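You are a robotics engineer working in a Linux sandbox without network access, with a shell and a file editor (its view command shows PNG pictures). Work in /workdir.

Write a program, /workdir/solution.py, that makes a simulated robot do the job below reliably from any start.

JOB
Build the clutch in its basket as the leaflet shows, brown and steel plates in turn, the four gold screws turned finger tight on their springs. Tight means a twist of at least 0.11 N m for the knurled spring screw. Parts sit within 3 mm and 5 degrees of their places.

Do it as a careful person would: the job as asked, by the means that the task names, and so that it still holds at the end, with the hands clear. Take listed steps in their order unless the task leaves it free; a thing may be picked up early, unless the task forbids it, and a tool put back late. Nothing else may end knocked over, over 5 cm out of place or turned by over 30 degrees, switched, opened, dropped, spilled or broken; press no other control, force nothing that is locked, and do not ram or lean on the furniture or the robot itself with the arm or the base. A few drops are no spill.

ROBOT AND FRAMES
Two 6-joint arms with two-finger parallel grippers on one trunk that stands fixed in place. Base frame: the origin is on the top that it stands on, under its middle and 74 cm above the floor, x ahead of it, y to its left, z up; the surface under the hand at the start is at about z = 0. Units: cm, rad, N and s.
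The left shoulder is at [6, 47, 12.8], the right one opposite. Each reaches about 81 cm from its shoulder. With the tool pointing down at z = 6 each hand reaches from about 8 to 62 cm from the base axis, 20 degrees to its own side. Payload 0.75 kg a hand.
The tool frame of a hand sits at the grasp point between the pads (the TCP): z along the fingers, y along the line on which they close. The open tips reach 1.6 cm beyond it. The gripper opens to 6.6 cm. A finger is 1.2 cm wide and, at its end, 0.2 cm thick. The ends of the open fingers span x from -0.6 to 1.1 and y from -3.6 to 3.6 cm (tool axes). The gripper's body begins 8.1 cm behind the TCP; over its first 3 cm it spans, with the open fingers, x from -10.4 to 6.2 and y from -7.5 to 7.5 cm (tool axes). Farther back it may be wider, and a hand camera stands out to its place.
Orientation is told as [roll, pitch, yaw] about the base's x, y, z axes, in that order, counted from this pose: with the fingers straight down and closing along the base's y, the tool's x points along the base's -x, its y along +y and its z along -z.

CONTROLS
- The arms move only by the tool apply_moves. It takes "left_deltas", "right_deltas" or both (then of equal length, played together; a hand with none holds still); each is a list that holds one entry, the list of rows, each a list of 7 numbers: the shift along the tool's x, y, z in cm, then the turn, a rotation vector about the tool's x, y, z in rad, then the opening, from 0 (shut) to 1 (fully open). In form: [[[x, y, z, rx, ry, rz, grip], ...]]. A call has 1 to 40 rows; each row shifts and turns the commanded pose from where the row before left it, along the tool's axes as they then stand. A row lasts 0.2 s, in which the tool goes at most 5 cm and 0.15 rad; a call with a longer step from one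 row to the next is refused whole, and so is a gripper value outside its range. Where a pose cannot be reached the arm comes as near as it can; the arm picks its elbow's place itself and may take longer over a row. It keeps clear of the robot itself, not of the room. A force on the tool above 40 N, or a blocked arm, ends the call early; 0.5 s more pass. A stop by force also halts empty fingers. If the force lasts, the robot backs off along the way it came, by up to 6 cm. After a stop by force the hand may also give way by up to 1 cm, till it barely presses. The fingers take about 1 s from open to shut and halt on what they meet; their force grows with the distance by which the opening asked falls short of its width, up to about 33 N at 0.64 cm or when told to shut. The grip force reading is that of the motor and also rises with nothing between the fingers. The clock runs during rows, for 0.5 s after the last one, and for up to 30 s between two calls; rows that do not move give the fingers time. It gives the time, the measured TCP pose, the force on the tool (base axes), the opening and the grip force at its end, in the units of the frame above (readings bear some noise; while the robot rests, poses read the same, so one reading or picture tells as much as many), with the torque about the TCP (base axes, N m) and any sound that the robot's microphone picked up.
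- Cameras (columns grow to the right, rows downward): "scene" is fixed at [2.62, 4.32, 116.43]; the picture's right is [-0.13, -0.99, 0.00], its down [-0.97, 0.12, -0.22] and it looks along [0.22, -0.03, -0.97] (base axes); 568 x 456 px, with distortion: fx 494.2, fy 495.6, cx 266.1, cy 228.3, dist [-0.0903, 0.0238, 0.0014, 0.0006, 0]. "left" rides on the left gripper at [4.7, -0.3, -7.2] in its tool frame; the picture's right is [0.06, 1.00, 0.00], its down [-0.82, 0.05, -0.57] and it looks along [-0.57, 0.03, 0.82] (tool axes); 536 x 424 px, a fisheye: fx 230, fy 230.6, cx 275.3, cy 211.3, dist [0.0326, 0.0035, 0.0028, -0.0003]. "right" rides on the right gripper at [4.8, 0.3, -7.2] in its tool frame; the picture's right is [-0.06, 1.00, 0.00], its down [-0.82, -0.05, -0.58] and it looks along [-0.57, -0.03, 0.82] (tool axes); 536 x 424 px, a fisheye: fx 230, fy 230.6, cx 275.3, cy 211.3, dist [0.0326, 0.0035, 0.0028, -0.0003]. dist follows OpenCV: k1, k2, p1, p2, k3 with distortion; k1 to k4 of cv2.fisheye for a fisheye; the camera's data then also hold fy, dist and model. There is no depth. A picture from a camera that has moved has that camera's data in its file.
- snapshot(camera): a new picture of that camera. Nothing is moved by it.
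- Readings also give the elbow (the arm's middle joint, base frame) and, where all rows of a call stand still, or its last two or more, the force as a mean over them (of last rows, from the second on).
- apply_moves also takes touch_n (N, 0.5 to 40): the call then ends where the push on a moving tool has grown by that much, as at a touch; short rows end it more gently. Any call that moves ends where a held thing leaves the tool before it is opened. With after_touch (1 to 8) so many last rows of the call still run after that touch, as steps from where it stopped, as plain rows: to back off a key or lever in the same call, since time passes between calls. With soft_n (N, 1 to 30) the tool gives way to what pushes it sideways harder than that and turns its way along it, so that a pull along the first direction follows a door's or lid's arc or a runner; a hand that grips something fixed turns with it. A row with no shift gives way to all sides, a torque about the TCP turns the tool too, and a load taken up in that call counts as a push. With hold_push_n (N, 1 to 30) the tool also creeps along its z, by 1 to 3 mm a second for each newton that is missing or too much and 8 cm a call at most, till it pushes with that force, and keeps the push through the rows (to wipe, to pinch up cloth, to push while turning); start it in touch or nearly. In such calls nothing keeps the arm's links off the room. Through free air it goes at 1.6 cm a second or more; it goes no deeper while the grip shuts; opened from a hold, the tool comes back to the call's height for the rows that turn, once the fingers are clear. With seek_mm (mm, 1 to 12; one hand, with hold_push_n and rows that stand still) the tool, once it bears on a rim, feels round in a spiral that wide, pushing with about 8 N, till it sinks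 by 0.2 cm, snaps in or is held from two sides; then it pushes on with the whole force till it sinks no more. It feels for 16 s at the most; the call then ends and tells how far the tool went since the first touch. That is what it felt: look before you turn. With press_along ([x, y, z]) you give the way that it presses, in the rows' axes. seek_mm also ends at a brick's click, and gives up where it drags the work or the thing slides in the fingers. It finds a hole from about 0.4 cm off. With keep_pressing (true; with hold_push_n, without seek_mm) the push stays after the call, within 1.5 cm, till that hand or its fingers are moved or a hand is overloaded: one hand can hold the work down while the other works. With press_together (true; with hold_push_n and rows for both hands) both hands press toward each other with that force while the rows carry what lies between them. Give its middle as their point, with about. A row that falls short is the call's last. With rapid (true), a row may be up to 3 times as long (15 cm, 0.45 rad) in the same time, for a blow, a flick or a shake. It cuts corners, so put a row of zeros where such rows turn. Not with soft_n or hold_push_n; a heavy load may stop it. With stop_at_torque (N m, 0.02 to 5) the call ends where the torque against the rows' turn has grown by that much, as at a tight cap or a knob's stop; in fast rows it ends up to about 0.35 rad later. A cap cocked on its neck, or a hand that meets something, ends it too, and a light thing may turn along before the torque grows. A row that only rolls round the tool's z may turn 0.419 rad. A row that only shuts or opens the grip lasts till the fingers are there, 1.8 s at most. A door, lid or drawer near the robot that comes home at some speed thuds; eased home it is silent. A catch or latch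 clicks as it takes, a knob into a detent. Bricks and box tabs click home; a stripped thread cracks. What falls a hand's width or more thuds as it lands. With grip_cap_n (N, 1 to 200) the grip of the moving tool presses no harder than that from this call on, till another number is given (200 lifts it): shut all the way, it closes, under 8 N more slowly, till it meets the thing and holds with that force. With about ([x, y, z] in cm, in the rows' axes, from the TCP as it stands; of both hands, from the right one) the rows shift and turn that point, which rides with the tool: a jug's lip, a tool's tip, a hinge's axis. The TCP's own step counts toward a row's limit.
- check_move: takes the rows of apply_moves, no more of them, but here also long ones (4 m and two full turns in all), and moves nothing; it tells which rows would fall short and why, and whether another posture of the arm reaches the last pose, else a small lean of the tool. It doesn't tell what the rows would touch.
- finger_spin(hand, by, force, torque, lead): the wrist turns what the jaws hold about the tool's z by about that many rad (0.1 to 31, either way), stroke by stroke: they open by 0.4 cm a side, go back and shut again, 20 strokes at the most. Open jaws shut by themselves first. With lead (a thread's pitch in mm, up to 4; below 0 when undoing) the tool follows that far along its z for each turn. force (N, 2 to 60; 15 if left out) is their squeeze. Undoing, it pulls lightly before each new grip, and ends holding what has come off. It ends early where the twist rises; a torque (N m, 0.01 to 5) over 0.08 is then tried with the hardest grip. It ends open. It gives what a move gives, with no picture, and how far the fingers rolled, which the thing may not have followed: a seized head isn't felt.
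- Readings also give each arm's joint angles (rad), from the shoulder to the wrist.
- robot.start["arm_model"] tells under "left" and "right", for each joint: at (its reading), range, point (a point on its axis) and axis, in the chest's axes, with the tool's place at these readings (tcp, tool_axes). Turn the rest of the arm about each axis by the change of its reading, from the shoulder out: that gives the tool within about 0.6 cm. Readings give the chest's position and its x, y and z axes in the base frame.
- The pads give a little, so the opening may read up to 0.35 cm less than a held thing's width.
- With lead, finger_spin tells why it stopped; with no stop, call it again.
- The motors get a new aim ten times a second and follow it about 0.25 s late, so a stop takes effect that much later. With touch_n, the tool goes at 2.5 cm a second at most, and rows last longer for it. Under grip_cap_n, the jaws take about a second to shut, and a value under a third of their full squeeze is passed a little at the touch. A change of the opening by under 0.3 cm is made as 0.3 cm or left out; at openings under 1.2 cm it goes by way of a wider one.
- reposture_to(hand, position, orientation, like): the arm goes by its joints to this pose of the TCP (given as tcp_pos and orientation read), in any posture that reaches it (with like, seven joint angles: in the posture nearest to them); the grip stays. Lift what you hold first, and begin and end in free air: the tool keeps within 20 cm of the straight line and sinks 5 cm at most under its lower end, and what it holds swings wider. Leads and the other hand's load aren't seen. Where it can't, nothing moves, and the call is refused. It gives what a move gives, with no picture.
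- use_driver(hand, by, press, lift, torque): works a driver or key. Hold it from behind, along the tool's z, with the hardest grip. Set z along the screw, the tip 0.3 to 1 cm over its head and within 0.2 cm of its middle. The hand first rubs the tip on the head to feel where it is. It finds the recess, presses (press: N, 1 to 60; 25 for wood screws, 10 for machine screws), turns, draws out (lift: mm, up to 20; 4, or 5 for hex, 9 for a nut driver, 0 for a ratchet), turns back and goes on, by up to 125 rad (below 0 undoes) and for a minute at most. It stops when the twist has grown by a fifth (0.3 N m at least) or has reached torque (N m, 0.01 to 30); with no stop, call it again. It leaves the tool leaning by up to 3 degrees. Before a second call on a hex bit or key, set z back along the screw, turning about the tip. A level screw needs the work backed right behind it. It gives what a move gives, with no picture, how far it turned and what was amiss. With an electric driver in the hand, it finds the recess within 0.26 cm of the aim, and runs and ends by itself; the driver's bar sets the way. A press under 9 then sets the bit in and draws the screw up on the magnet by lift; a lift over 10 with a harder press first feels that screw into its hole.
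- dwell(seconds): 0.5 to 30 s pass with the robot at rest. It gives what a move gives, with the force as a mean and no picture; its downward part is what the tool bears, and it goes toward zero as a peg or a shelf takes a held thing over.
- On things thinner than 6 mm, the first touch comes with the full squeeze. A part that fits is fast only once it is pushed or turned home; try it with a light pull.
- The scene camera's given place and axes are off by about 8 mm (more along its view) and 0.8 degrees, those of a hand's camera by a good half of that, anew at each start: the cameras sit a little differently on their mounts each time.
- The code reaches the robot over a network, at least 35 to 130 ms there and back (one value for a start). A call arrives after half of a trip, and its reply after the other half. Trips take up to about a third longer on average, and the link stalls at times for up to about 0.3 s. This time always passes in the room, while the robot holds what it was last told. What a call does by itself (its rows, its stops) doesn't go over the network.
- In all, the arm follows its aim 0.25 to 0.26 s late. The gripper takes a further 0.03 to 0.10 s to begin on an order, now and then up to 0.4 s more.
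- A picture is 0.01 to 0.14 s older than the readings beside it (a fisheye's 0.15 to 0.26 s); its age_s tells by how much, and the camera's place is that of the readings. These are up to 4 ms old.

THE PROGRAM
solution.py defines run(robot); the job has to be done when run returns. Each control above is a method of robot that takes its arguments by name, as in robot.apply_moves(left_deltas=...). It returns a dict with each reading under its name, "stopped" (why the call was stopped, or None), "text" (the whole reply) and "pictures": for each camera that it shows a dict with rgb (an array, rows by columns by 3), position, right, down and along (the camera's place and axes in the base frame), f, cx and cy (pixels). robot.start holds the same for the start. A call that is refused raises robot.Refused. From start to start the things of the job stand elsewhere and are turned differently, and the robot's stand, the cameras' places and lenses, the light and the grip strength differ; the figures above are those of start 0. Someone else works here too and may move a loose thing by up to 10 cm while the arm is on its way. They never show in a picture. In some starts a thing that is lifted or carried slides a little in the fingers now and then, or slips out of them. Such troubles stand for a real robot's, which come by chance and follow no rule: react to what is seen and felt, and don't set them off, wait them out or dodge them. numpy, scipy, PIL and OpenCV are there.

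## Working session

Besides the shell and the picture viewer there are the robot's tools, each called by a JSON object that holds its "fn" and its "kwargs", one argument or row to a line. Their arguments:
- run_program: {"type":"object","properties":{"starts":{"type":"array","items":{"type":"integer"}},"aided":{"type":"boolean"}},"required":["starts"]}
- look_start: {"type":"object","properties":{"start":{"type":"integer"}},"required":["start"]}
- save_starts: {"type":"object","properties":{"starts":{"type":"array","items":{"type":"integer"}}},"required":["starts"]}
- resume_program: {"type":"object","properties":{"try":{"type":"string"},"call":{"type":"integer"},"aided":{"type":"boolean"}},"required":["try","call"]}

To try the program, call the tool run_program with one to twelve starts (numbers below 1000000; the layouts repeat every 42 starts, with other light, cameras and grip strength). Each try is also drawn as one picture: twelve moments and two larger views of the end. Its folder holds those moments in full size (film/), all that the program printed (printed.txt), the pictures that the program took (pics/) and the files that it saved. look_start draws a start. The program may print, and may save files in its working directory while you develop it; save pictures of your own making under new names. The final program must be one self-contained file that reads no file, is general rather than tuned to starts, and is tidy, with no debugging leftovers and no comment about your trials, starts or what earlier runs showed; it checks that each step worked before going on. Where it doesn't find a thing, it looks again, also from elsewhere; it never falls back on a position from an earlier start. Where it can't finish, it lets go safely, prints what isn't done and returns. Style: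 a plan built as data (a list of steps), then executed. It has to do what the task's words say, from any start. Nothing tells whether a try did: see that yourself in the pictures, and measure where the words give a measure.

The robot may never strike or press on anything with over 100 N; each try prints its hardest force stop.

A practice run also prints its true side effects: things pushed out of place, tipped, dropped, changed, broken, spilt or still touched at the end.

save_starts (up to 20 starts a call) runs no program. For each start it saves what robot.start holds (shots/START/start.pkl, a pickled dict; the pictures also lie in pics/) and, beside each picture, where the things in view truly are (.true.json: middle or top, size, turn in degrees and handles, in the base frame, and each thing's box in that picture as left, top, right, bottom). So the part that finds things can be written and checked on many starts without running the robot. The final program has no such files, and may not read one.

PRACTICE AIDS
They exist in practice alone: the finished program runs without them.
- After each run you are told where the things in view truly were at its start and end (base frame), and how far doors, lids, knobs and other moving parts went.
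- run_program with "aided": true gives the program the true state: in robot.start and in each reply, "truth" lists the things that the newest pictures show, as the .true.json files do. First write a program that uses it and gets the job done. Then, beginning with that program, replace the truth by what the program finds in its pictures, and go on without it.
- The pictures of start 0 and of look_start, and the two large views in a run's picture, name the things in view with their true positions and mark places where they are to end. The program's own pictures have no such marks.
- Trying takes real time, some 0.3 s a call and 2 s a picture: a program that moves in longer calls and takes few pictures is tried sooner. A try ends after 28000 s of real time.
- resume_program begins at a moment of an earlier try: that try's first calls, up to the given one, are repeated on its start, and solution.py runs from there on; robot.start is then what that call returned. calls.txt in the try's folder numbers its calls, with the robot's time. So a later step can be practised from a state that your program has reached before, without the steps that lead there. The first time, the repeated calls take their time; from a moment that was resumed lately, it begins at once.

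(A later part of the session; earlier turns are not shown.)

```bash
cd /workdir; cat src/25_clutch.py src/30_arm.py src/40_calibration.py
```

```text
# ---------------------------------------------------------------- the clutch and what stands round it

TABLE = (0, -64), (74, 64)
POST_TOP, POST_RADIUS = 9.05, 0.56
BASE_HALF, BASE_TOP, BASKET_TOP, HUB_TOP, HUB_FLANGE, SHAFT_TOP = 8.48, 1.2, 6.8, 6.3, 4.7, 5.67


class Clutch(Shape):
    """The empty basket and hub on their blue base; the origin is on the table under the middle."""
    CELL, HALF = 0.05, 9.0
    solids = (
        Block((0, 0, BASE_TOP / 2), (BASE_HALF, BASE_HALF, BASE_TOP / 2)), Lugs(10.95, 0, 1.75, 9.9, folds=4, phase=np.pi / 4),
        Tube(7.1, 0, 2.6), Tube(6.07, 0, 4.2), Tube(5.38, 0, HUB_FLANGE), Tube(1.3, 0, 5.27), Tube(0.88, 0, SHAFT_TOP),
        Lugs(6.07, 0, BASKET_TOP, 5.6, folds=8, phase=np.pi / 8, half=1.55),
        Tube(3.73, 0, HUB_TOP, 3.34), Lugs(4.06, 0, HUB_TOP, 3.4, folds=6, half=1.34),
        *(Tube(POST_RADIUS, 0, POST_TOP, centre=post) for post in POSTS))
    base = line((BASE_HALF, -BASE_HALF, BASE_TOP), (BASE_HALF, BASE_HALF, BASE_TOP), 24, 0.03).around(4)
    holes = arc(0.285, POST_TOP, 12, centre=POSTS[0]).around(4)
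    details = joined([
        arc(0.604, 1.36, 10, centre=(7.38, 7.38)).around(4),
        arc(0.55, 8.96, 14, centre=POSTS[0]).around(4),
        line((6.011, 0.985, BASKET_TOP), (5.624, 2.329, BASKET_TOP), 4).mirrored().around(8),
        arc(3.34, HUB_TOP, 40),
        arc(3.73, HUB_TOP, 3, 0.12).around(6, np.pi / 6),
        line((4.058, 0, HUB_TOP), (3.846, 1.334, HUB_TOP), 3, 0.2).mirrored().around(6),
        arc(5.38, HUB_FLANGE, 40),
        arc(0.883, SHAFT_TOP, 14),
        line((1.39, 0, 5.27), (0.695, 1.204, 5.27), 3, 0.2).around(6)])
    bare_metal = (arc(3.55, HUB_TOP, 40) + arc(5.85, BASKET_TOP, 3, 0.14).around(8, np.pi / 8) + arc(4.8, HUB_FLANGE, 40)).points

    def __init__(self):
        super().__init__()
        ticks = np.arange(-self.HALF, self.HALF + self.CELL / 2, self.CELL)
        tops = [solid.high * (solid.distance(lattice(ticks, ticks, [solid.high - 0.1])[:, :, 0]) < 0) for solid in self.solids]
        self.relief = ndimage.grey_erosion(np.max(tops, 0), size=3)

    def inside(self, points):
        cells = np.clip(np.rint((points[..., :2] + self.HALF) / self.CELL).astype(int), 0, len(self.relief) - 1)
        return points[..., 2] < self.relief[cells[..., 0], cells[..., 1]] - 0.02

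    def edges(self, eye):
        sides = joined([flanks(eye, POST_RADIUS, 6.0, 8.6, 5, centre) for centre in POSTS])
        return [(self.base, blue_inside), (self.holes, darker_inside), (self.details + sides, None)]


class Rest(Shape):
    """Two wooden rails on a board, on which a plate is laid out."""
    rails = [Block((x, 0, 0.65), (0.39, 6.42, 0.65)) for x in (-2.72, 2.72)]
    solids = (*rails, Block((0, 0, 0.15), (3.3, 6.42, 0.15)), Tube(0.6, 0, 0.85))
    colours, border, turns, reaches, most = (light_wood,), 1.0, np.arange(36) * np.pi / 36, (4, 3, 2), 5

    def footprint(self, points):
        return np.minimum(*(rail.distance(points + rail.centre[2] * Z) for rail in self.rails))

    def edges(self, eye):
        return [(joined([rail.top(0.6) for rail in self.rails]), None)]


class Rack(Shape):
    """A wooden bar with five holes."""
    solids = bar, foot = Block((0, 0, 1.1), (1.425, 10.59, 1.1)), Block((0, 0, 0.4), (1.425, 12.43, 0.4))
    holes = joined([arc(0.35, 2.2, 6, centre=(0, 4.534 * k)) for k in range(-2, 3)])
    colours, border, turns, reaches, most = (light_wood,), 1.2, Rest.turns, (6, 3, 2), 1

    def footprint(self, points):
        return self.bar.distance(points + Z)

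    def edges(self, eye):
        return [(self.bar.top(0.6), None), (self.holes, darker_inside)]


class Leaflet(Shape):
    """It leans back on its stand; the origin is in the middle of its lower edge."""
    HALF, BACK, TOP = 21.0, 14.7, 26.3
    solids = (Block((9.65, 0, TOP / 2), (9.65, HALF, TOP / 2)),)
    outline = line((0, HALF, 0.35), (0, -HALF, 0.35), 40, 0.02) + line((0, -HALF, 0.2), (BACK, -HALF, TOP), 24, 0.03).mirrored()
    colours, border, turns, reaches, most = (grey,), 2.5, np.arange(-1.2, 1.21, 0.06), (25, 15, 8, 4, 3), 1

    def footprint(self, points):
        return np.where(points[..., 0] < 2.5, self.distance(points + 0.3 * Z), np.inf)

    def distance(self, points):
        return np.maximum(super().distance(points), points @ unit(np.array([-self.TOP, 0, self.BACK])))

    def edges(self, eye):
        return [(self.outline, grey_inside)]


CLUTCH, REST, RACK, LEAFLET = Clutch(), Rest(), Rack(), Leaflet()
MAST, ARM_FOOT = Shape(Tube(4.5, 0, 120)), Shape(Tube(10.2, 0, 2.5), Tube(7.5, 0, 16))
OFF_LIMITS = Shape(Block((130, 0, 0), (50, 200, 200)), *(Block((0, y, 0), (200, 50, 200)) for y in (-123, 123)))
# ---------------------------------------------------------------- the arms

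JOINTS = [0, 1, 3, 4, 5, 6]
LEVERS = np.array([50, 50, 45, 20, 22, 11])
SMOOTH_JOINTS = [1, 3, 4, 5]


def angle_about(axis, a, b):
    return np.arctan2(axis @ cross(a, b), a @ b - (a @ axis) * (b @ axis))


class Linkage:
    """An arm's ideal geometry: waist, shoulder, elbow and a ball wrist."""

    def __init__(self, model, chest):
        self.rest = np.array(model["at"])[JOINTS]
        self.limits = np.array(model["range"])[JOINTS]
        self.points = carry(chest, np.array(model["point"])[JOINTS])
        self.axes = unit(np.array(model["axis"])[JOINTS]) @ chest[:3, :3].T
        self.rest_tool = chest @ frame(squared_up(np.array(model["tool_axes"], float).T), model["tcp"])

    def links(self, angles):
        moved = [np.eye(4)]
        for point, axis, angle in zip(self.points, self.axes, angles - self.rest):
            turn = rot(axis * angle)
            moved.append(moved[-1] @ frame(turn, point - turn @ point))
        return moved[1:]

    def tool(self, angles):
        return self.links(angles)[-1] @ self.rest_tool

    def forearm(self, angles):
        return carry(self.links(angles)[2], np.linspace(self.points[2], self.points[4], 6))

    def stretch(self, angles):
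        """The wrist's level distance from the shoulder."""
        return np.hypot(*(self.forearm(angles)[-1] - self.points[1])[:2])

    def solve(self, pose):
        """Joint angles for a tool pose, elbow up and wrist bent down; None beyond the reach."""
        waist, lift, bend, twist, pitch, roll = self.axes
        shoulder, elbow, wrist = self.points[[1, 2, 4]]
        motion = pose @ inverse(self.rest_tool)
        goal, upper, fore = carry(motion, wrist) - shoulder, elbow - shoulder, wrist - elbow
        cosine = (goal @ goal - upper @ upper - fore @ fore) / (2 * np.sqrt((upper @ upper) * (fore @ fore)))
        if abs(cosine) > 1:
            return None
        first = angle_about(waist, wrist - shoulder, goal)
        third = np.arccos(cosine) - angle_about(bend, upper, fore)
        second = angle_about(lift, upper + rot(bend * third) @ fore, rot(-waist * first) @ goal)
        left = (rot(waist * first) @ rot(lift * second) @ rot(bend * third)).T @ motion[:3, :3]
        fifth = np.arccos(np.clip(-twist @ left @ roll, -1, 1)) - np.arccos(-twist @ roll)
        fifth *= np.sign(angle_about(pitch, -twist, roll))
        fourth = angle_about(twist, rot(pitch * fifth) @ roll, left @ roll)
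        sixth = angle_about(roll, pitch, (rot(twist * fourth) @ rot(pitch * fifth)).T @ left @ pitch)
        return wrapped(self.rest + np.array([first, second, third, fourth, fifth, sixth]))


class Arm:
    """One arm: where its hand truly is, and how to bring it somewhere in spite of the joints' friction."""
    ERROR_SIZES = np.r_[0.03, 0.012, 0.012, 0.06, 0.05, 0.06, 2.0, 2.0, 0.3, 0.008, 0.008, 0.008, 0.06, 0.06, 0.08, 0.004, 0.004, 0.004]

    def __init__(self, robot, side):
        self.robot, self.side = robot, side
        start = robot.start
        chest = frame(squared_up(np.array(start["chest axes"], float).T), start["chest position"])
        self.linkage = Linkage(start["arm_model"][side], chest)
        self.set_errors(np.zeros(18))
        self.note(start)
        self.aim = self.angles.copy()
        self.sag = np.zeros(6)
        self.friction = np.array([0.003, 0.010, 0.010, 0.003, 0.003, 0.004])
        self.felt_at = self.linkage.stretch(self.angles)
        self.grip = 1.0
        self.white = np.ones(3)
        self.load = self.held = self.grasped = None
        self.mount = camera_mount(start["pictures"][side], self.linkage.tool(self.angles), self.opening)

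    def set_errors(self, errors):
        """Offsets of the joints' readings, of the arm's foot and of the fingers."""
        self.errors = errors
        foot = frame(at=self.linkage.points[0])
        self.foot = foot @ nudge(errors[6:12]) @ inverse(foot)
        self.hand = nudge(errors[12:])

    def reading(self, name):
        return np.array(self.reply[f"{self.side}_{name}"], float)

    def note(self, reply):
        """Take in a reply; the tool's pose tells the joint angles more finely than their own readings."""
        self.reply = reply
        coarse = self.reading("joint angles")[JOINTS]
        fine = self.linkage.solve(frame(Rotation.from_euler("xyz", self.reading("orientation")).as_matrix() @ DOWN, self.reading("tcp_pos")))
        self.angles = fine if fine is not None and np.abs(fine - coarse).max() < 0.03 else coarse
        self.opening = float(self.reading("grip_width"))

    def tool_at(self, angles):
        return self.foot @ self.linkage.tool(angles + self.errors[:6]) @ self.hand

    @property
    def tool(self):
        return self.tool_at(self.angles)

    @property
    def shoulder(self):
        return carry(self.foot, self.linkage.points[1])

    def bearing(self, point):
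        return np.arctan2(*(point[:2] - self.shoulder[:2])[::-1])

    def range_to(self, point):
        return np.hypot(*(point[:2] - self.shoulder[:2]))

    def hull(self, angles):
        """Forearm, hand and load as balls."""
        hand = fingers(max(self.opening, self.grip * FULL_OPENING), ROUGH_FINGER) + HAND_BODY
        if self.load:
            hand += self.load.shape.hull.moved(self.held)
        return hand.moved(self.tool_at(angles)) + Balls.at(self.linkage.forearm(angles), 4.5).moved(self.foot)

    def solve(self, pose):
        """The joints' readings at a true tool pose, or None where the arm cannot work well."""
        angles = self.linkage.solve(inverse(self.foot) @ pose @ inverse(self.hand))
        if angles is None:
            return None
        angles = wrapped(angles - self.errors[:6])
        low, high = self.linkage.limits.T
        fits = np.all((angles > low + 0.06) & (angles < high - 0.06)) and angles[2] > 0.4 and angles[4] > 0.25
        return angles if fits else None

    def strain(self, pose):
        """How awkward a tool pose is for the arm; infinite where it is out of reach."""
        angles = self.solve(pose)
        if angles is None:
            return np.inf
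        _, lift, bend, twist, pitch, roll = angles
        near_ends = [0.9 - bend, bend - 2.4, 0.7 - pitch, pitch - 1.95, abs(roll) - 2.6, abs(twist) - 2.5, -1.4 - lift]
        return 12 * np.sum(np.maximum(near_ends, 0) ** 2) + 0.25 * twist ** 2 + 0.04 * roll ** 2

    def view_from(self, picture):
        view = View(picture, self.tool @ self.mount, self.white)
        view.angles = self.angles
        mask_hand(view, self.tool, self.opening)
        return view

    def look(self):
        return self.view_from(self.robot.snapshot(camera=self.side)["pictures"][self.side])

    def look_pose(self, target, azimuth, slant, distance, aside=0.0):
        """The tool pose that has a point in the free part of the picture."""
        axes = hand_axes(azimuth, slant)
        return frame(axes, target - axes @ (self.mount[:3, 3] + distance * unit(np.array([-0.12, aside, 1]))))

    def send(self, rows, **options):
        self.note(self.robot.apply_moves(**{self.side + "_deltas": [[[*map(float, row), self.grip] for row in rows]]}, **options))
        return self.reply["stopped"]

    def play(self, aims, pause=2):
        """Command a series of joint angles, one row each."""
        poses = [self.linkage.tool(angles) for angles in (self.aim, *aims)]
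        rows = [difference(a, b) for a, b in zip(poses, poses[1:])] + [np.zeros(6)] * pause
        for first in range(0, len(rows), 40):
            stopped = self.send(rows[first:first + 40])
            if stopped:
                self.aim = self.angles.copy()
                raise Stopped(f"the {self.side} arm was stopped: {stopped}")
        self.aim = np.array(aims[-1])

    def follow(self, path, pace=4.0):
        """Go through joint postures, leading each joint by its friction; pace is in cm a row."""
        friction = self.friction * [1, (self.linkage.stretch(path[-1]) + 3) / (self.felt_at + 3), 1, 1, 1, 1]
        first, began, aims, last, lead = self.angles, self.angles, [], self.angles, np.zeros(6)
        for angles in path:
            lead = friction * np.sign(angles - last) * (np.abs(angles - last) > 0.0006)
            before, after = aims[-1] if aims else self.aim, angles + self.sag + lead
            taken_up = last + self.sag + lead
            if np.abs(taken_up - before).max() > 0.004 and np.abs(after - taken_up).max() > 0.02:
                aims += self.spaced(before, taken_up, 4.0)
            aims += self.spaced(aims[-1] if aims else self.aim, after, pace)
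            began, last = last, angles
        self.play(aims)
        lag = self.aim - self.angles
        moved = (self.angles - began) * np.sign(lead) > 0.002
        gain = np.where(np.abs(last - first) > 0.08, 1.0, 0.5)
        self.sag = np.where(moved, self.sag + gain * (lag - lead - self.sag), np.clip(self.sag, lag - friction, lag + friction))
        if np.abs(self.sag).max() > 0.09:
            self.aim, self.sag = self.angles.copy(), np.zeros(6)
            raise Stopped(f"the {self.side} arm fell short of its aim")

    def spaced(self, a, b, pace):
        rough = [self.linkage.tool(a + (b - a) * share) for share in np.linspace(0, 1, 7)]
        steps = np.array([difference(p, q) for p, q in zip(rough, rough[1:])])
        longest = max(np.linalg.norm(steps[:, :3], axis=1).max() / pace, np.linalg.norm(steps[:, 3:], axis=1).max() / min(0.13, 0.06 * pace))
        count = max(1, int(np.ceil(6 * longest)))
        return [a + (b - a) * (k + 1) / count for k in range(count)]

    def line_to(self, pose):
        """Postures along the straight way to a pose, or None where a part of it is out of reach."""
        start = self.tool
        step = difference(start, pose)
        count = int(np.ceil(max(np.linalg.norm(step[:3]) / 1.5, np.linalg.norm(step[3:]) / 0.12, 1e-3)))
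        path = [self.solve(blend(start, pose, (k + 1) / count)) for k in range(count)]
        if any(angles is None for angles in path) or np.abs(np.diff([self.angles, *path], axis=0)).max() > 0.8:
            return None
        return path

    def creep_to(self, pose, point):
        """A short way by shoulder and wrist alone, which is truer; None where it would tilt the tool too much."""
        axis = self.held[:3, 2] if self.load and self.load.shape.folds else Z

        def misses(angles):
            tool = self.tool_at(angles)
            return np.r_[carry(tool, point) - carry(pose, point), 5 * difference(pose, tool)[3:] @ axis]

        angles = self.angles.copy()
        for _ in range(3):
            miss = misses(angles)
            slopes = np.stack([(misses(angles + step) - miss) / 1e-5 for step in 1e-5 * np.eye(6)[SMOOTH_JOINTS]], 1)
            angles[SMOOTH_JOINTS] -= np.linalg.solve(slopes.T @ slopes + np.eye(4), slopes.T @ miss)
        tilt = np.linalg.norm(difference(pose, self.tool_at(angles))[3:])
        return [angles] if tilt < 0.028 and np.linalg.norm(misses(angles)) < 0.02 else None

    def miss(self, pose, points=TIP, height=0.5):
        """How far points of the tool are from their places in a pose; height is what their height counts."""
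        off = np.atleast_2d(carry(self.tool, points) - carry(pose, points))
        tilt = np.linalg.norm(difference(pose, self.tool)[3:])
        return np.hypot(np.hypot(off[:, 0], off[:, 1]).max(), height * off[:, 2].mean()) + 5 * max(0.0, tilt - 0.032)

    def move(self, pose, within=0.3, tries=3, pace=2.0, points=TIP, height=0.5):
        """Go straight to a pose and correct until the readings show it; tells whether they do."""
        for attempt in range(tries):
            if self.miss(pose, points, height) <= within:
                return True
            path = (self.miss(pose, points, 1) < 1.2 and self.creep_to(pose, np.atleast_2d(points).mean(0))) or self.line_to(pose)
            if path is None:
                raise Trouble(f"the {self.side} arm cannot reach a pose")
            self.follow(path, pace if attempt == 0 else 0.5)
        return self.miss(pose, points, height) <= within

    def press(self, force, **options):
        """Feel downward until the hand pushes with a force."""
        self.send([np.zeros(6)] * 4, hold_push_n=force, press_along=[float(x) for x in -self.tool[2, :3]], **options)
        self.aim = self.angles + self.sag

    def roll(self, by, about):
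        """Turn the hand round an axis along its fingers; gives the torque that remains against it."""
        count = int(abs(by) / 0.4) + 1
        stopped = self.send([np.r_[0, 0, 0, 0, 0, by / count]] * count + [np.zeros(6)] * 2, about=[float(x) for x in about])
        pivot = frame(at=about)
        self.aim = self.linkage.solve(self.linkage.tool(self.aim) @ pivot @ yawed(by) @ inverse(pivot))
        if stopped or self.aim is None:
            self.aim = self.angles.copy()
            raise Stopped(f"the {self.side} hand was stopped while turning: {stopped}")
        return -np.sign(by) * self.reading("torque") @ self.tool[:3, 2]

    def set_opening(self, width, **options):
        self.grip = float(np.clip(width / FULL_OPENING, 0, 1))
        self.send([np.zeros(6)], **options)

    def shut(self, squeeze):
        self.set_opening(0, grip_cap_n=squeeze)
        self.send([np.zeros(6)] * 2)

    def let_go(self, by):
        self.set_opening(self.opening + by)
        self.send([np.zeros(6)] * 2)
        self.load = self.held = self.grasped = None

    def feel_friction(self):
        """Rock all joints to and fro: their lag tells the friction and the sag."""
        middle, lags = self.aim.copy(), []
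        for side in (1, -1, 1, -1):
            goal = middle + 0.035 * side
            self.play([self.aim + (goal - self.aim) * share for share in (0.4, 0.7, 0.9, 1.0)])
            lags.append(self.aim - self.angles)
        forth, back = lags[2], (lags[1] + lags[3]) / 2
        self.friction = np.clip(0.85 * (forth - back) / 2, 0.0, 0.025)
        self.sag, self.felt_at = (forth + back) / 2, self.linkage.stretch(self.angles)
# ---------------------------------------------------------------- calibration on the clutch

def fit_clutch_roughly(view, guess):
    wide = [3, 3, 2, 0.08, 0.08, 0.15]
    on_base = fit_edges([view], outline_of(CLUTCH, groups=slice(1)), guess, wide, (36, 24, 14, 8, 4, 3)).pose
    fits = [fit_edges([view], outline_of(CLUTCH), pose, wide, (6, 4, 3, 2, 1.5)) for pose in (guess, on_base)]
    return max(fits, key=lambda fit: fit.support)


def find_clutch(view):
    """Try the model on every patch of blue."""
    blue = (blueness(view.rgb) > 0.12) & (view.clear > 0) & (view.rgb.max(2) > 30)
    patches, count = ndimage.label(ndimage.binary_closing(ndimage.binary_opening(blue), iterations=4))
    fits = []
    for patch in np.argsort(-np.bincount(patches.ravel(), minlength=count + 1)[1:])[:4] + 1:
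        places = view.at_height(np.argwhere(patches == patch)[:, ::-1], BASE_TOP)[:, :2]
        middle, _, degrees = cv2.minAreaRect(places.astype(np.float32))
        for turn in (0.0, wrapped(np.radians(degrees), np.pi / 2)):
            fits.append(fit_clutch_roughly(view, shift(*middle, 0) @ yawed(turn)))
    return [fit for fit in fits if fit.support > 0.6 and fit.count > 200 and lean(fit.pose) < 0.25]


def white_balance(views, clutch):
    """The gains that make the clutch's bare metal grey."""
    points = carry(clutch.pose, CLUTCH.bare_metal)
    colours = np.vstack([view.sample(view.rgb, view.project(points[in_sight(view, points, [clutch])])) for view in views])
    colours = colours[(colours.max(1) < 240) & (colours.min(1) > 40)]
    return np.median(colours[:, 1:2] / colours, 0)


@dataclass
class Sighting:
    """The clutch as one picture shows it, in the tool frame."""
    angles: np.ndarray
    pose: np.ndarray
    weight: np.ndarray

    @classmethod
    def of(cls, view, fit):
        covariance = 4 * fit.covariance + np.diag(np.square([0.03] * 3 + [0.0015] * 3))
        return cls(view.angles, inverse(view.tool) @ fit.pose, np.linalg.inv(np.linalg.cholesky(covariance)))


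def calibrate(arm, sightings, clutch, clutch_known):
    """Fit the arm's errors, and the clutch's place unless it is known, to the sightings."""
    sizes = arm.ERROR_SIZES if clutch_known else np.r_[arm.ERROR_SIZES[:6], 0.3, 0.3, arm.ERROR_SIZES[8:]]

    def placed(values):
        return clutch if clutch_known else shift(*values[18:20], 0) @ yawed(values[20])

    def misses(values):
        arm.set_errors(values[:18].copy())
        seen = [s.weight @ difference(s.pose, inverse(arm.tool_at(s.angles)) @ placed(values)) for s in sightings]
        return np.concatenate([*seen, values[:18] / sizes])

    first = arm.errors if clutch_known else np.r_[arm.errors, clutch[:2, 3], heading(clutch)]
    best = least_squares(misses, first, loss="soft_l1", f_scale=3.0, x_scale="jac", max_nfev=12).x
    return placed(best), np.sqrt(np.mean(misses(best)[:-18] ** 2))


def varied(postures, count):
    """The first posture and others that differ most from each other, in a handy order."""
    if not postures:
        return []
    scaled = np.array(postures) * [3, 2, 1.5, 1.5, 1.5, 0.6]
    chosen = [0]
    while len(chosen) < min(count, len(postures)):
        chosen.append(int(np.linalg.norm(scaled[:, None] - scaled[chosen], axis=2).min(1).argmax()))
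    ordered = [chosen.pop(0)]
    while chosen:
        ordered.append(min(chosen, key=lambda k: np.abs(postures[k] - postures[ordered[-1]]).max()))
        chosen.remove(ordered[-1])
    return [postures[k] for k in ordered]
```

```bash
cd /workdir; cat src/45_finding.py src/50_world.py
```

```text
# ---------------------------------------------------------------- finding things in pictures

class Chart:
    """The pictures laid onto a level plane and averaged."""
    CELL = 0.2

    def __init__(self, views, low, high, z):
        self.points = lattice(np.arange(low[0], high[0], self.CELL), np.arange(low[1], high[1], self.CELL), [z])[:, :, 0]
        self.sheets = []
        for view in views:
            distance = np.linalg.norm(self.points - view.eye, axis=2)
            pixels = view.project(self.points).astype(np.float32)
            weight = view.sample(view.clear, pixels) * ramp((view.eye[2] - z) / distance, 0.3, 0.7) * (30 / distance) ** 3
            self.sheets.append((view, pixels, weight.astype(np.float32)))
        self.cover = sum(weight for _, _, weight in self.sheets)

    def of(self, colour):
        return sum(weight * view.shows(colour, pixels) for view, pixels, weight in self.sheets) / (self.cover + 0.01)

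    def matches(self, shape, turns, least):
        """Scores and level poses, the best first, at which the shape's footprint has its colour and the border round it has not."""
        cells = int((shape.size + shape.border) / self.CELL)
        ticks = self.CELL * np.arange(-cells, cells + 1)
        layer, scores = self.of(shape.colours[0]), []
        for turn in turns:
            gap = shape.footprint(lattice(ticks, ticks, [0])[:, :, 0] @ rot(turn * Z))
            inner, outer = gap < 0, (gap > 0.35 * shape.border) & (gap < shape.border)
            scores.append(cv2.filter2D(layer, -1, inner / inner.sum() - outer / outer.sum(), borderType=cv2.BORDER_REPLICATE))
        best = np.max(scores, 0)
        peaks = np.argwhere((best > least) & (best == ndimage.maximum_filter(best, int(min(shape.size, 6) / self.CELL) | 1)))
        return [(best[i, j], shift(*self.points[i, j]) @ yawed(turns[np.argmax([score[i, j] for score in scores])]))
                for i, j in sorted(peaks, key=lambda peak: -best[tuple(peak)])]


def best_views(views, points, others, count):
    """The nearest views that show most of the points."""
    near = sorted(views, key=lambda view: np.linalg.norm(view.eye - points.mean(0)))
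    near = [view for view in near if view.sees(points).mean() > 0.55][:2 * count]
    return [view for view in near if in_sight(view, points, others).mean() > 0.5][:count]


def find_fixtures(views, shape, chart, others):
    fits = []
    for _, guess in chart.matches(shape, shape.turns, 0.12)[:3 * shape.most]:
        pose = frame(guess[:3, :3], guess[:3, 3] * [1, 1, 0])
        chosen = best_views(views, carry(pose, shape.edges(Z)[0][0].points), [], 4)
        fits.append(fit_edges(chosen, outline_of(shape, others), pose, [1, 1, 0.1, 0.005, 0.005, 0.1], shape.reaches))
    found = []
    for fit in sorted(fits, key=lambda fit: -fit.support):
        if fit.support > 0.55 and fit.count > 60 and all(thing.distance(carry(fit.pose, Z)) > 3 for thing in found + others):
            found.append(Thing(shape, shift(*fit.pose[:2, 3], 0) @ yawed(heading(fit.pose))))
    return found[:shape.most]


class Shadows:
    """How well a part, turned in various ways about its core, covers its colours in the pictures."""

    def __init__(self, views, part, core, turns):
        self.part, self.core, self.turns = part, core, np.array(turns)
        self.marks = [(view, *self.cast(view)) for view in views]

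    def cast(self, view):
        """March a sheaf of rays up to the part; gives where each comes nearest, and its weight for each colour."""
        part = self.part
        reach = np.linalg.norm(part.hull.centres - part.core, axis=1).max() + part.margin
        ticks = np.arange(-reach, reach, part.grain)
        sheaf = lattice(ticks, ticks, [0]).reshape(-1, 3)
        sheaf = sheaf[np.linalg.norm(sheaf, axis=1) < reach] @ turn_onto(Z, unit(self.core - view.eye)).T
        rays = unit(sheaf + self.core - view.eye)
        points, rays = (sheaf - reach * rays) @ self.turns + part.core, rays @ self.turns
        closest, gap = points, np.full(points.shape[:2], np.inf)
        for _ in range(16):
            ahead = part.distance(points)
            closest, gap = np.where((ahead < gap)[..., None], points, closest), np.minimum(gap, ahead)
            points = points + rays * np.maximum(ahead, 0)[..., None]
        struck = np.argmin([solid.distance(closest) for solid in part.solids], 0)
        offsets = (closest - part.core) @ self.turns.transpose(0, 2, 1)
        seen = view.sees(self.core + offsets)
        hits = {colour: seen & (gap < 0.03) & np.array([own is colour for own in part.colours])[struck] for colour in part.colours}
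        border = seen & (gap > 0.08) & (gap < part.margin)
        area = hits[part.colours[0]].sum(1, keepdims=True) + 3
        weights = {colour: 1.5 * hit / area for colour, hit in hits.items()}
        weights[part.colours[0]] = hits[part.colours[0]] / area - border / (border.sum(1, keepdims=True) + 3)
        used = np.argsort(gap >= part.margin, axis=1, kind="stable")[:, :(gap < part.margin).sum(1).max()]
        return np.take_along_axis(offsets, used[..., None], 1), {colour: np.take_along_axis(weight, used, 1) for colour, weight in weights.items()}

    def rate(self, shifts):
        """A score up to about 1 for each shift (rows) and turn (columns)."""
        scores = 0
        for view, offsets, weights in self.marks:
            slides = view.project(self.core + shifts) - view.project(self.core)
            pixels = view.project(self.core + offsets).astype(np.float32) + slides.astype(np.float32)[:, None, None]
            scores += sum(((view.shows(colour, pixels) - 0.3) * weight).sum(2) for colour, weight in weights.items())
        lowest = [self.part.lowest(self.pose(turn)) for turn in self.turns] + shifts[:, 2:]
        return scores / len(self.marks) - 0.5 * np.maximum(-0.15 - lowest, 0)

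    def pose(self, turn, moved=0.0):
        return frame(turn, self.core + moved - turn @ self.part.core)

    def best(self, step, across, upward, count=1):
        """The best poses and their scores within some steps, no two turned alike."""
        level = step * np.arange(-across, across + 1)
        shifts = lattice(level, level, step * np.arange(-upward, upward + 1)).reshape(-1, 3)
        scores = self.rate(shifts) - 0.01 * np.linalg.norm(shifts, axis=1, keepdims=True)
        chosen = []
        for k in np.argsort(-scores.max(0)):
            if len(chosen) < count and all(self.turns[k][:, 2] @ self.turns[j][:, 2] < np.cos(self.part.unlike) for j in chosen):
                chosen.append(k)
        return [(self.pose(self.turns[k], shifts[scores[:, k].argmax()]), scores[:, k].max()) for k in chosen]


def refit(view, thing, others, pivot, sigma, reaches):
    """Fit a thing to a picture; sigma is the doubt in its pose, along and about the axes of a pivot."""
    offset, outline = inverse(pivot) @ thing.pose, outline_of(thing.shape, others)
    fit = fit_edges([view], lambda view, pose: [(edges.moved(offset), judge) for edges, judge in outline(view, pose @ offset)], pivot, sigma, reaches)
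    return replace(fit, pose=fit.pose @ offset)


def fit_held(view, part, held, slides, swings):
    """The best fit of a part in the fingers, tried up to some steps of sliding and swinging from where it was held."""
    pad = view.tool @ frame(at=PAD)
    fits = []
    for slide, swing in product(range(-slides, slides + 1), range(-swings, swings + 1)):
        guess = Thing(part, pad @ nudge([0.1 * slide, 0, 0.05 * slide, 0, 0.065 * swing, 0]) @ frame(at=-PAD) @ held)
        fit = refit(view, guess, [], pad, [0.12, 0.04, 0.07 + 0.04 * slides, 0.03, 0.06, 0.03], part.reaches)
        fits.append((fit.support * min(1, fit.count / 30) - 0.01 * np.hypot(slide, swing), fit))
    return max(fits, key=lambda entry: entry[0])[1]


def shadow_score(views, part, pose):
    return Shadows(views, part, carry(pose, part.core), [pose[:3, :3]]).rate(np.zeros((1, 3)))[0, 0]


def keyed(views, part, pose):
    """A plate's pose, turned about its axis until its tabs, teeth or holes meet the pictures."""
    marks = [(view, *part.edges(carry(inverse(pose), view.eye))[-1]) for view in views]
    turns = [pose[:3, :3] @ rot(turn * Z) for turn in np.arange(0, 2 * np.pi / part.folds, 0.045)]
    shadows = Shadows(views, part, carry(pose, part.core), turns)
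    edges = [np.mean([find_edges(view, edges.moved(shadows.pose(turn)), 2, judge)[2].mean() for view, edges, judge in marks]) for turn in turns]
    return shadows.pose(turns[np.argmax(edges + 2 * shadows.rate(np.zeros((1, 3)))[0])])


def agreed(views, part, pose, others):
    """Each picture is a little off by itself, so the place is the mean of what they show singly."""
    depth = 0.02 if part is SPRING else 0.5
    fits = [fit_edges([view], outline_of(part, others), pose, [0.4, 0.4, depth, 0.01, 0.01, 0.01], (3, 2, 1.5)) for view in views]
    weights = [np.linalg.inv(fit.covariance[:3, :3] + 0.12 ** 2 * np.eye(3)) for fit in fits]
    return pose @ frame(at=np.linalg.solve(sum(weights), sum(weight @ difference(pose, fit.pose)[:3] for weight, fit in zip(weights, fits))))


def locate(views, part, guess, others, doubt=1.5, finely=True):
    """The pose of a part whose core lies within doubt of the guess, turned in any way; and a score up to about 1."""
    step = 1.5 * part.grain
    (pose, score), = Shadows(views, part, carry(guess, part.core), [guess[:3, :3]]).best(step, round(doubt / step), round(min(doubt, 1.5) / step))
    if score < 0.12:
        return pose, score
    turns = [turn_onto(guess[:3, 2], axis) @ guess[:3, :3] for axis in part.axes]
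    results = []
    for pose, _ in Shadows(views, part, carry(pose, part.core), turns).best(part.grain, 1, 1, 4 if finely else 1):
        (pose, score), = Shadows(views, part, carry(pose, part.core), [pose[:3, :3]]).best(part.grain / 2, 3, 3)
        if finely or part.folds:
            sigma = [0.2, 0.2, 0.2, 0.12, 0.12, 0.05]
            if part.folds:
                pose = keyed(views, part, fit_edges(views, outline_of(part, others, slice(1)), pose, sigma, (5, 3, 2)).pose)
            fit = fit_edges(views, outline_of(part, others), pose, sigma, (4, 3, 2, 1.5))
            pose, score = fit.pose, (2 * shadow_score(views, part, fit.pose) + fit.support) / 3
        results.append((pose, score))
    pose, score = max(results, key=lambda result: result[1])
    return (agreed(views, part, pose, others) if finely else pose), score


def is_taken(thing, others):
    """Whether other things already fill the place of a thing."""
    if isinstance(thing.shape, SmallPart):
        return any(other.distance(thing.core) < 0.35 or (other.shape is SPRING and np.linalg.norm(other.core - thing.core) < 1.2) for other in others)
    return any(np.mean(other.distance(thing.rims) < 0.15) > 0.4 for other in others)


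def find_parts(views, part, charts, others, count, rejected=()):
    """Up to count such parts beside the other things, the surest first."""
    found, tried = [], list(rejected)
    for _, guess in sorted((match for chart in charts for match in chart.matches(part, [0.0], 0.14)), key=lambda match: -match[0]):
        thing = Thing(part, guess @ frame(at=-part.core))
        known = others + [earlier for earlier, _ in found]
        if is_taken(thing, known) or any(apart(guess, earlier) < 1.3 for earlier in tried):
            continue
        if len(tried) > len(rejected) + count + 6 or sum(score > 0.62 for _, score in found) >= count:
            break
        tried.append(guess)
        chosen = best_views(views, thing.rims, others, 4)
        if len(chosen) > 1:
            thing.pose, score = locate(chosen, part, thing.pose, others, finely=False)
            if score > part.least_score and not is_taken(thing, known):
                found.append((thing, score))
    return [thing for thing, _ in sorted(found, key=lambda entry: -entry[1])[:count]]
# ---------------------------------------------------------------- what is on the table, and ways between it

class World:
    def __init__(self, arms, parts):
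        self.clutch, self.parts, self.mirages = None, parts, {part: [] for part in parts}
        self.fixtures = [Thing(MAST, np.eye(4))] + [Thing(ARM_FOOT, shift(*arm.shoulder[:2], 0)) for arm in arms]
        self.forbidden, self.built, self.loose = [], [], []

    @property
    def standing(self):
        return ([self.clutch] if self.clutch else []) + self.fixtures + self.built

    @property
    def things(self):
        return self.standing + self.loose

    def missing(self, part):
        return self.parts.count(part) - sum(thing.shape is part for thing in self.built + self.loose)

    def besides(self, thing):
        return [other for other in self.things if other is not thing]

    def keep_out(self, height, behind):
        """Until the table has been looked over, count it as covered to a height, and as high as the leaflet from some x on."""
        covered = Shape(Block((0, 0, 0), (100, 100, height)), Block((behind + 50, 0, 0), (50, 100, LEAFLET.TOP)))
        self.forbidden = [Thing(OFF_LIMITS, np.eye(4)), Thing(covered, np.eye(4))]

    def gaps(self, balls, skip=None, extra=(), floor=0.0):
        """The balls' distances from the floor (first row) and from each thing that is near."""
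        rows = [balls.centres[:, 2] - balls.radii - floor]
        for thing in (*self.things, *self.forbidden, *extra):
            near = np.linalg.norm(balls.centres - thing.pose[:3, 3], axis=1) - balls.radii < thing.shape.size + 6
            if thing is not skip and near.any():
                rows.append(np.full(len(near), 6.0))
                rows[-1][near] = thing.distance(balls.centres[near]) - balls.radii[near]
        return np.array(rows)


class Rig:
    """Both arms, moving through the room without touching anything."""
    CRUISE, CLUTTER = 13.0, 2.5

    def __init__(self, robot, parts):
        self.robot = robot
        self.arms = [Arm(robot, side) for side in ("right", "left")]
        self.world = World(self.arms, parts)

    def other(self, arm):
        return self.arms[arm is self.arms[0]]

    def other_body(self, arm):
        other = self.other(arm)
        return Thing(Shape(other.hull(other.angles)), np.eye(4))

    def room_at(self, arm, postures):
        hulls = [arm.hull(angles) for angles in postures]
        balls = Balls(np.vstack([hull.centres for hull in hulls]), np.concatenate([hull.radii for hull in hulls]))
        return self.world.gaps(balls, extra=[self.other_body(arm)], floor=self.CLUTTER).min(0).reshape(len(hulls), -1).min(1)

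    @staticmethod
    def raised(arm, pose, by):
        """A pose higher up, drawn in toward the shoulder as far as the arm needs it."""
        inward = -rot(arm.bearing(pose[:3, 3]) * Z) @ X
        poses = (frame(at=by * Z + back * inward) @ pose for back in np.arange(0, 16, 0.5))
        return next((pose for pose in poses if arm.solve(pose) is not None), None)

    def ways(self, arm, goal):
        """Ways to a posture, the plainest first."""
        def above(angles):
            pose = self.raised(arm, arm.tool_at(angles), max(2.0, self.CRUISE - np.min(arm.hull(angles).centres[:, 2])))
            return [] if pose is None else [arm.solve(pose)]

        def drawn_in(angles, height):
            bearing = arm.bearing(arm.tool_at(angles)[:3, 3])
            home = arm.solve(frame(hand_axes(bearing), arm.shoulder * [1, 1, 0] + rot(bearing * Z) @ [27, 0, height]))
            return [] if home is None else [np.r_[home[:5], angles[5]]]

        leave, arrive = above(arm.angles), above(goal)
        yield from ([goal], leave + [goal], arrive + [goal], leave + arrive + [goal])
        for height in (24, 16, 30):
            for first, last in (([], []), (leave, []), ([], arrive), (leave, arrive)):
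                yield first + drawn_in(arm.angles, height) + drawn_in(goal, height) + last + [goal]

    def travel(self, arm, pose):
        goal = arm.solve(pose)
        if goal is None:
            raise Trouble(f"the {arm.side} arm cannot reach a pose")
        best, best_lack = None, 1.5
        for way in self.ways(arm, goal):
            stops = [arm.angles, *way]
            postures = np.vstack([np.linspace(a, b, 2 + int(np.linalg.norm((b - a) * LEVERS) / 2)) for a, b in zip(stops, stops[1:])])
            gone = np.r_[0, np.cumsum(np.linalg.norm(np.diff(postures, axis=0) * LEVERS, axis=1))]
            room = self.room_at(arm, postures)
            wanted = np.minimum(2.8, np.minimum(room[0] + 0.15 * gone, room[-1] + 0.15 * (gone[-1] - gone)) - 0.2)
            lack = np.max(wanted - room)
            if lack < best_lack and room.min() > min(0.3, room[0] - 0.1, room[-1] - 0.1):
                best, best_lack = way, lack
            if best_lack <= 0:
                break
        if best is None:
            raise Trouble(f"the {arm.side} arm finds no free way")
        arm.follow(best, 3.0 if arm.load else 4.0)

    def park(self, arm):
        outward = np.sign(arm.shoulder[1]) * 0.1
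        pose = frame(hand_axes(outward), arm.shoulder * [1, 1, 0] + rot(outward * Z) @ [20, 0, 24])
        if arm.miss(pose) > 4:
            self.travel(arm, pose)

    def rise(self, arm, by):
        """Lift the hand straight up, as far as that goes, and on inward."""
        start = arm.tool
        straight = [height for height in np.arange(by, 0.4, -0.5) if arm.solve(shift(0, 0, height) @ start) is not None]
        if straight:
            arm.move(shift(0, 0, straight[0]) @ start, 0.2, 1, 1.2)
        slanting = self.raised(arm, start, by)
        if (not straight or straight[0] < by - 0.1) and slanting is not None:
            arm.move(slanting, 0.2, 1, 1.2)
```

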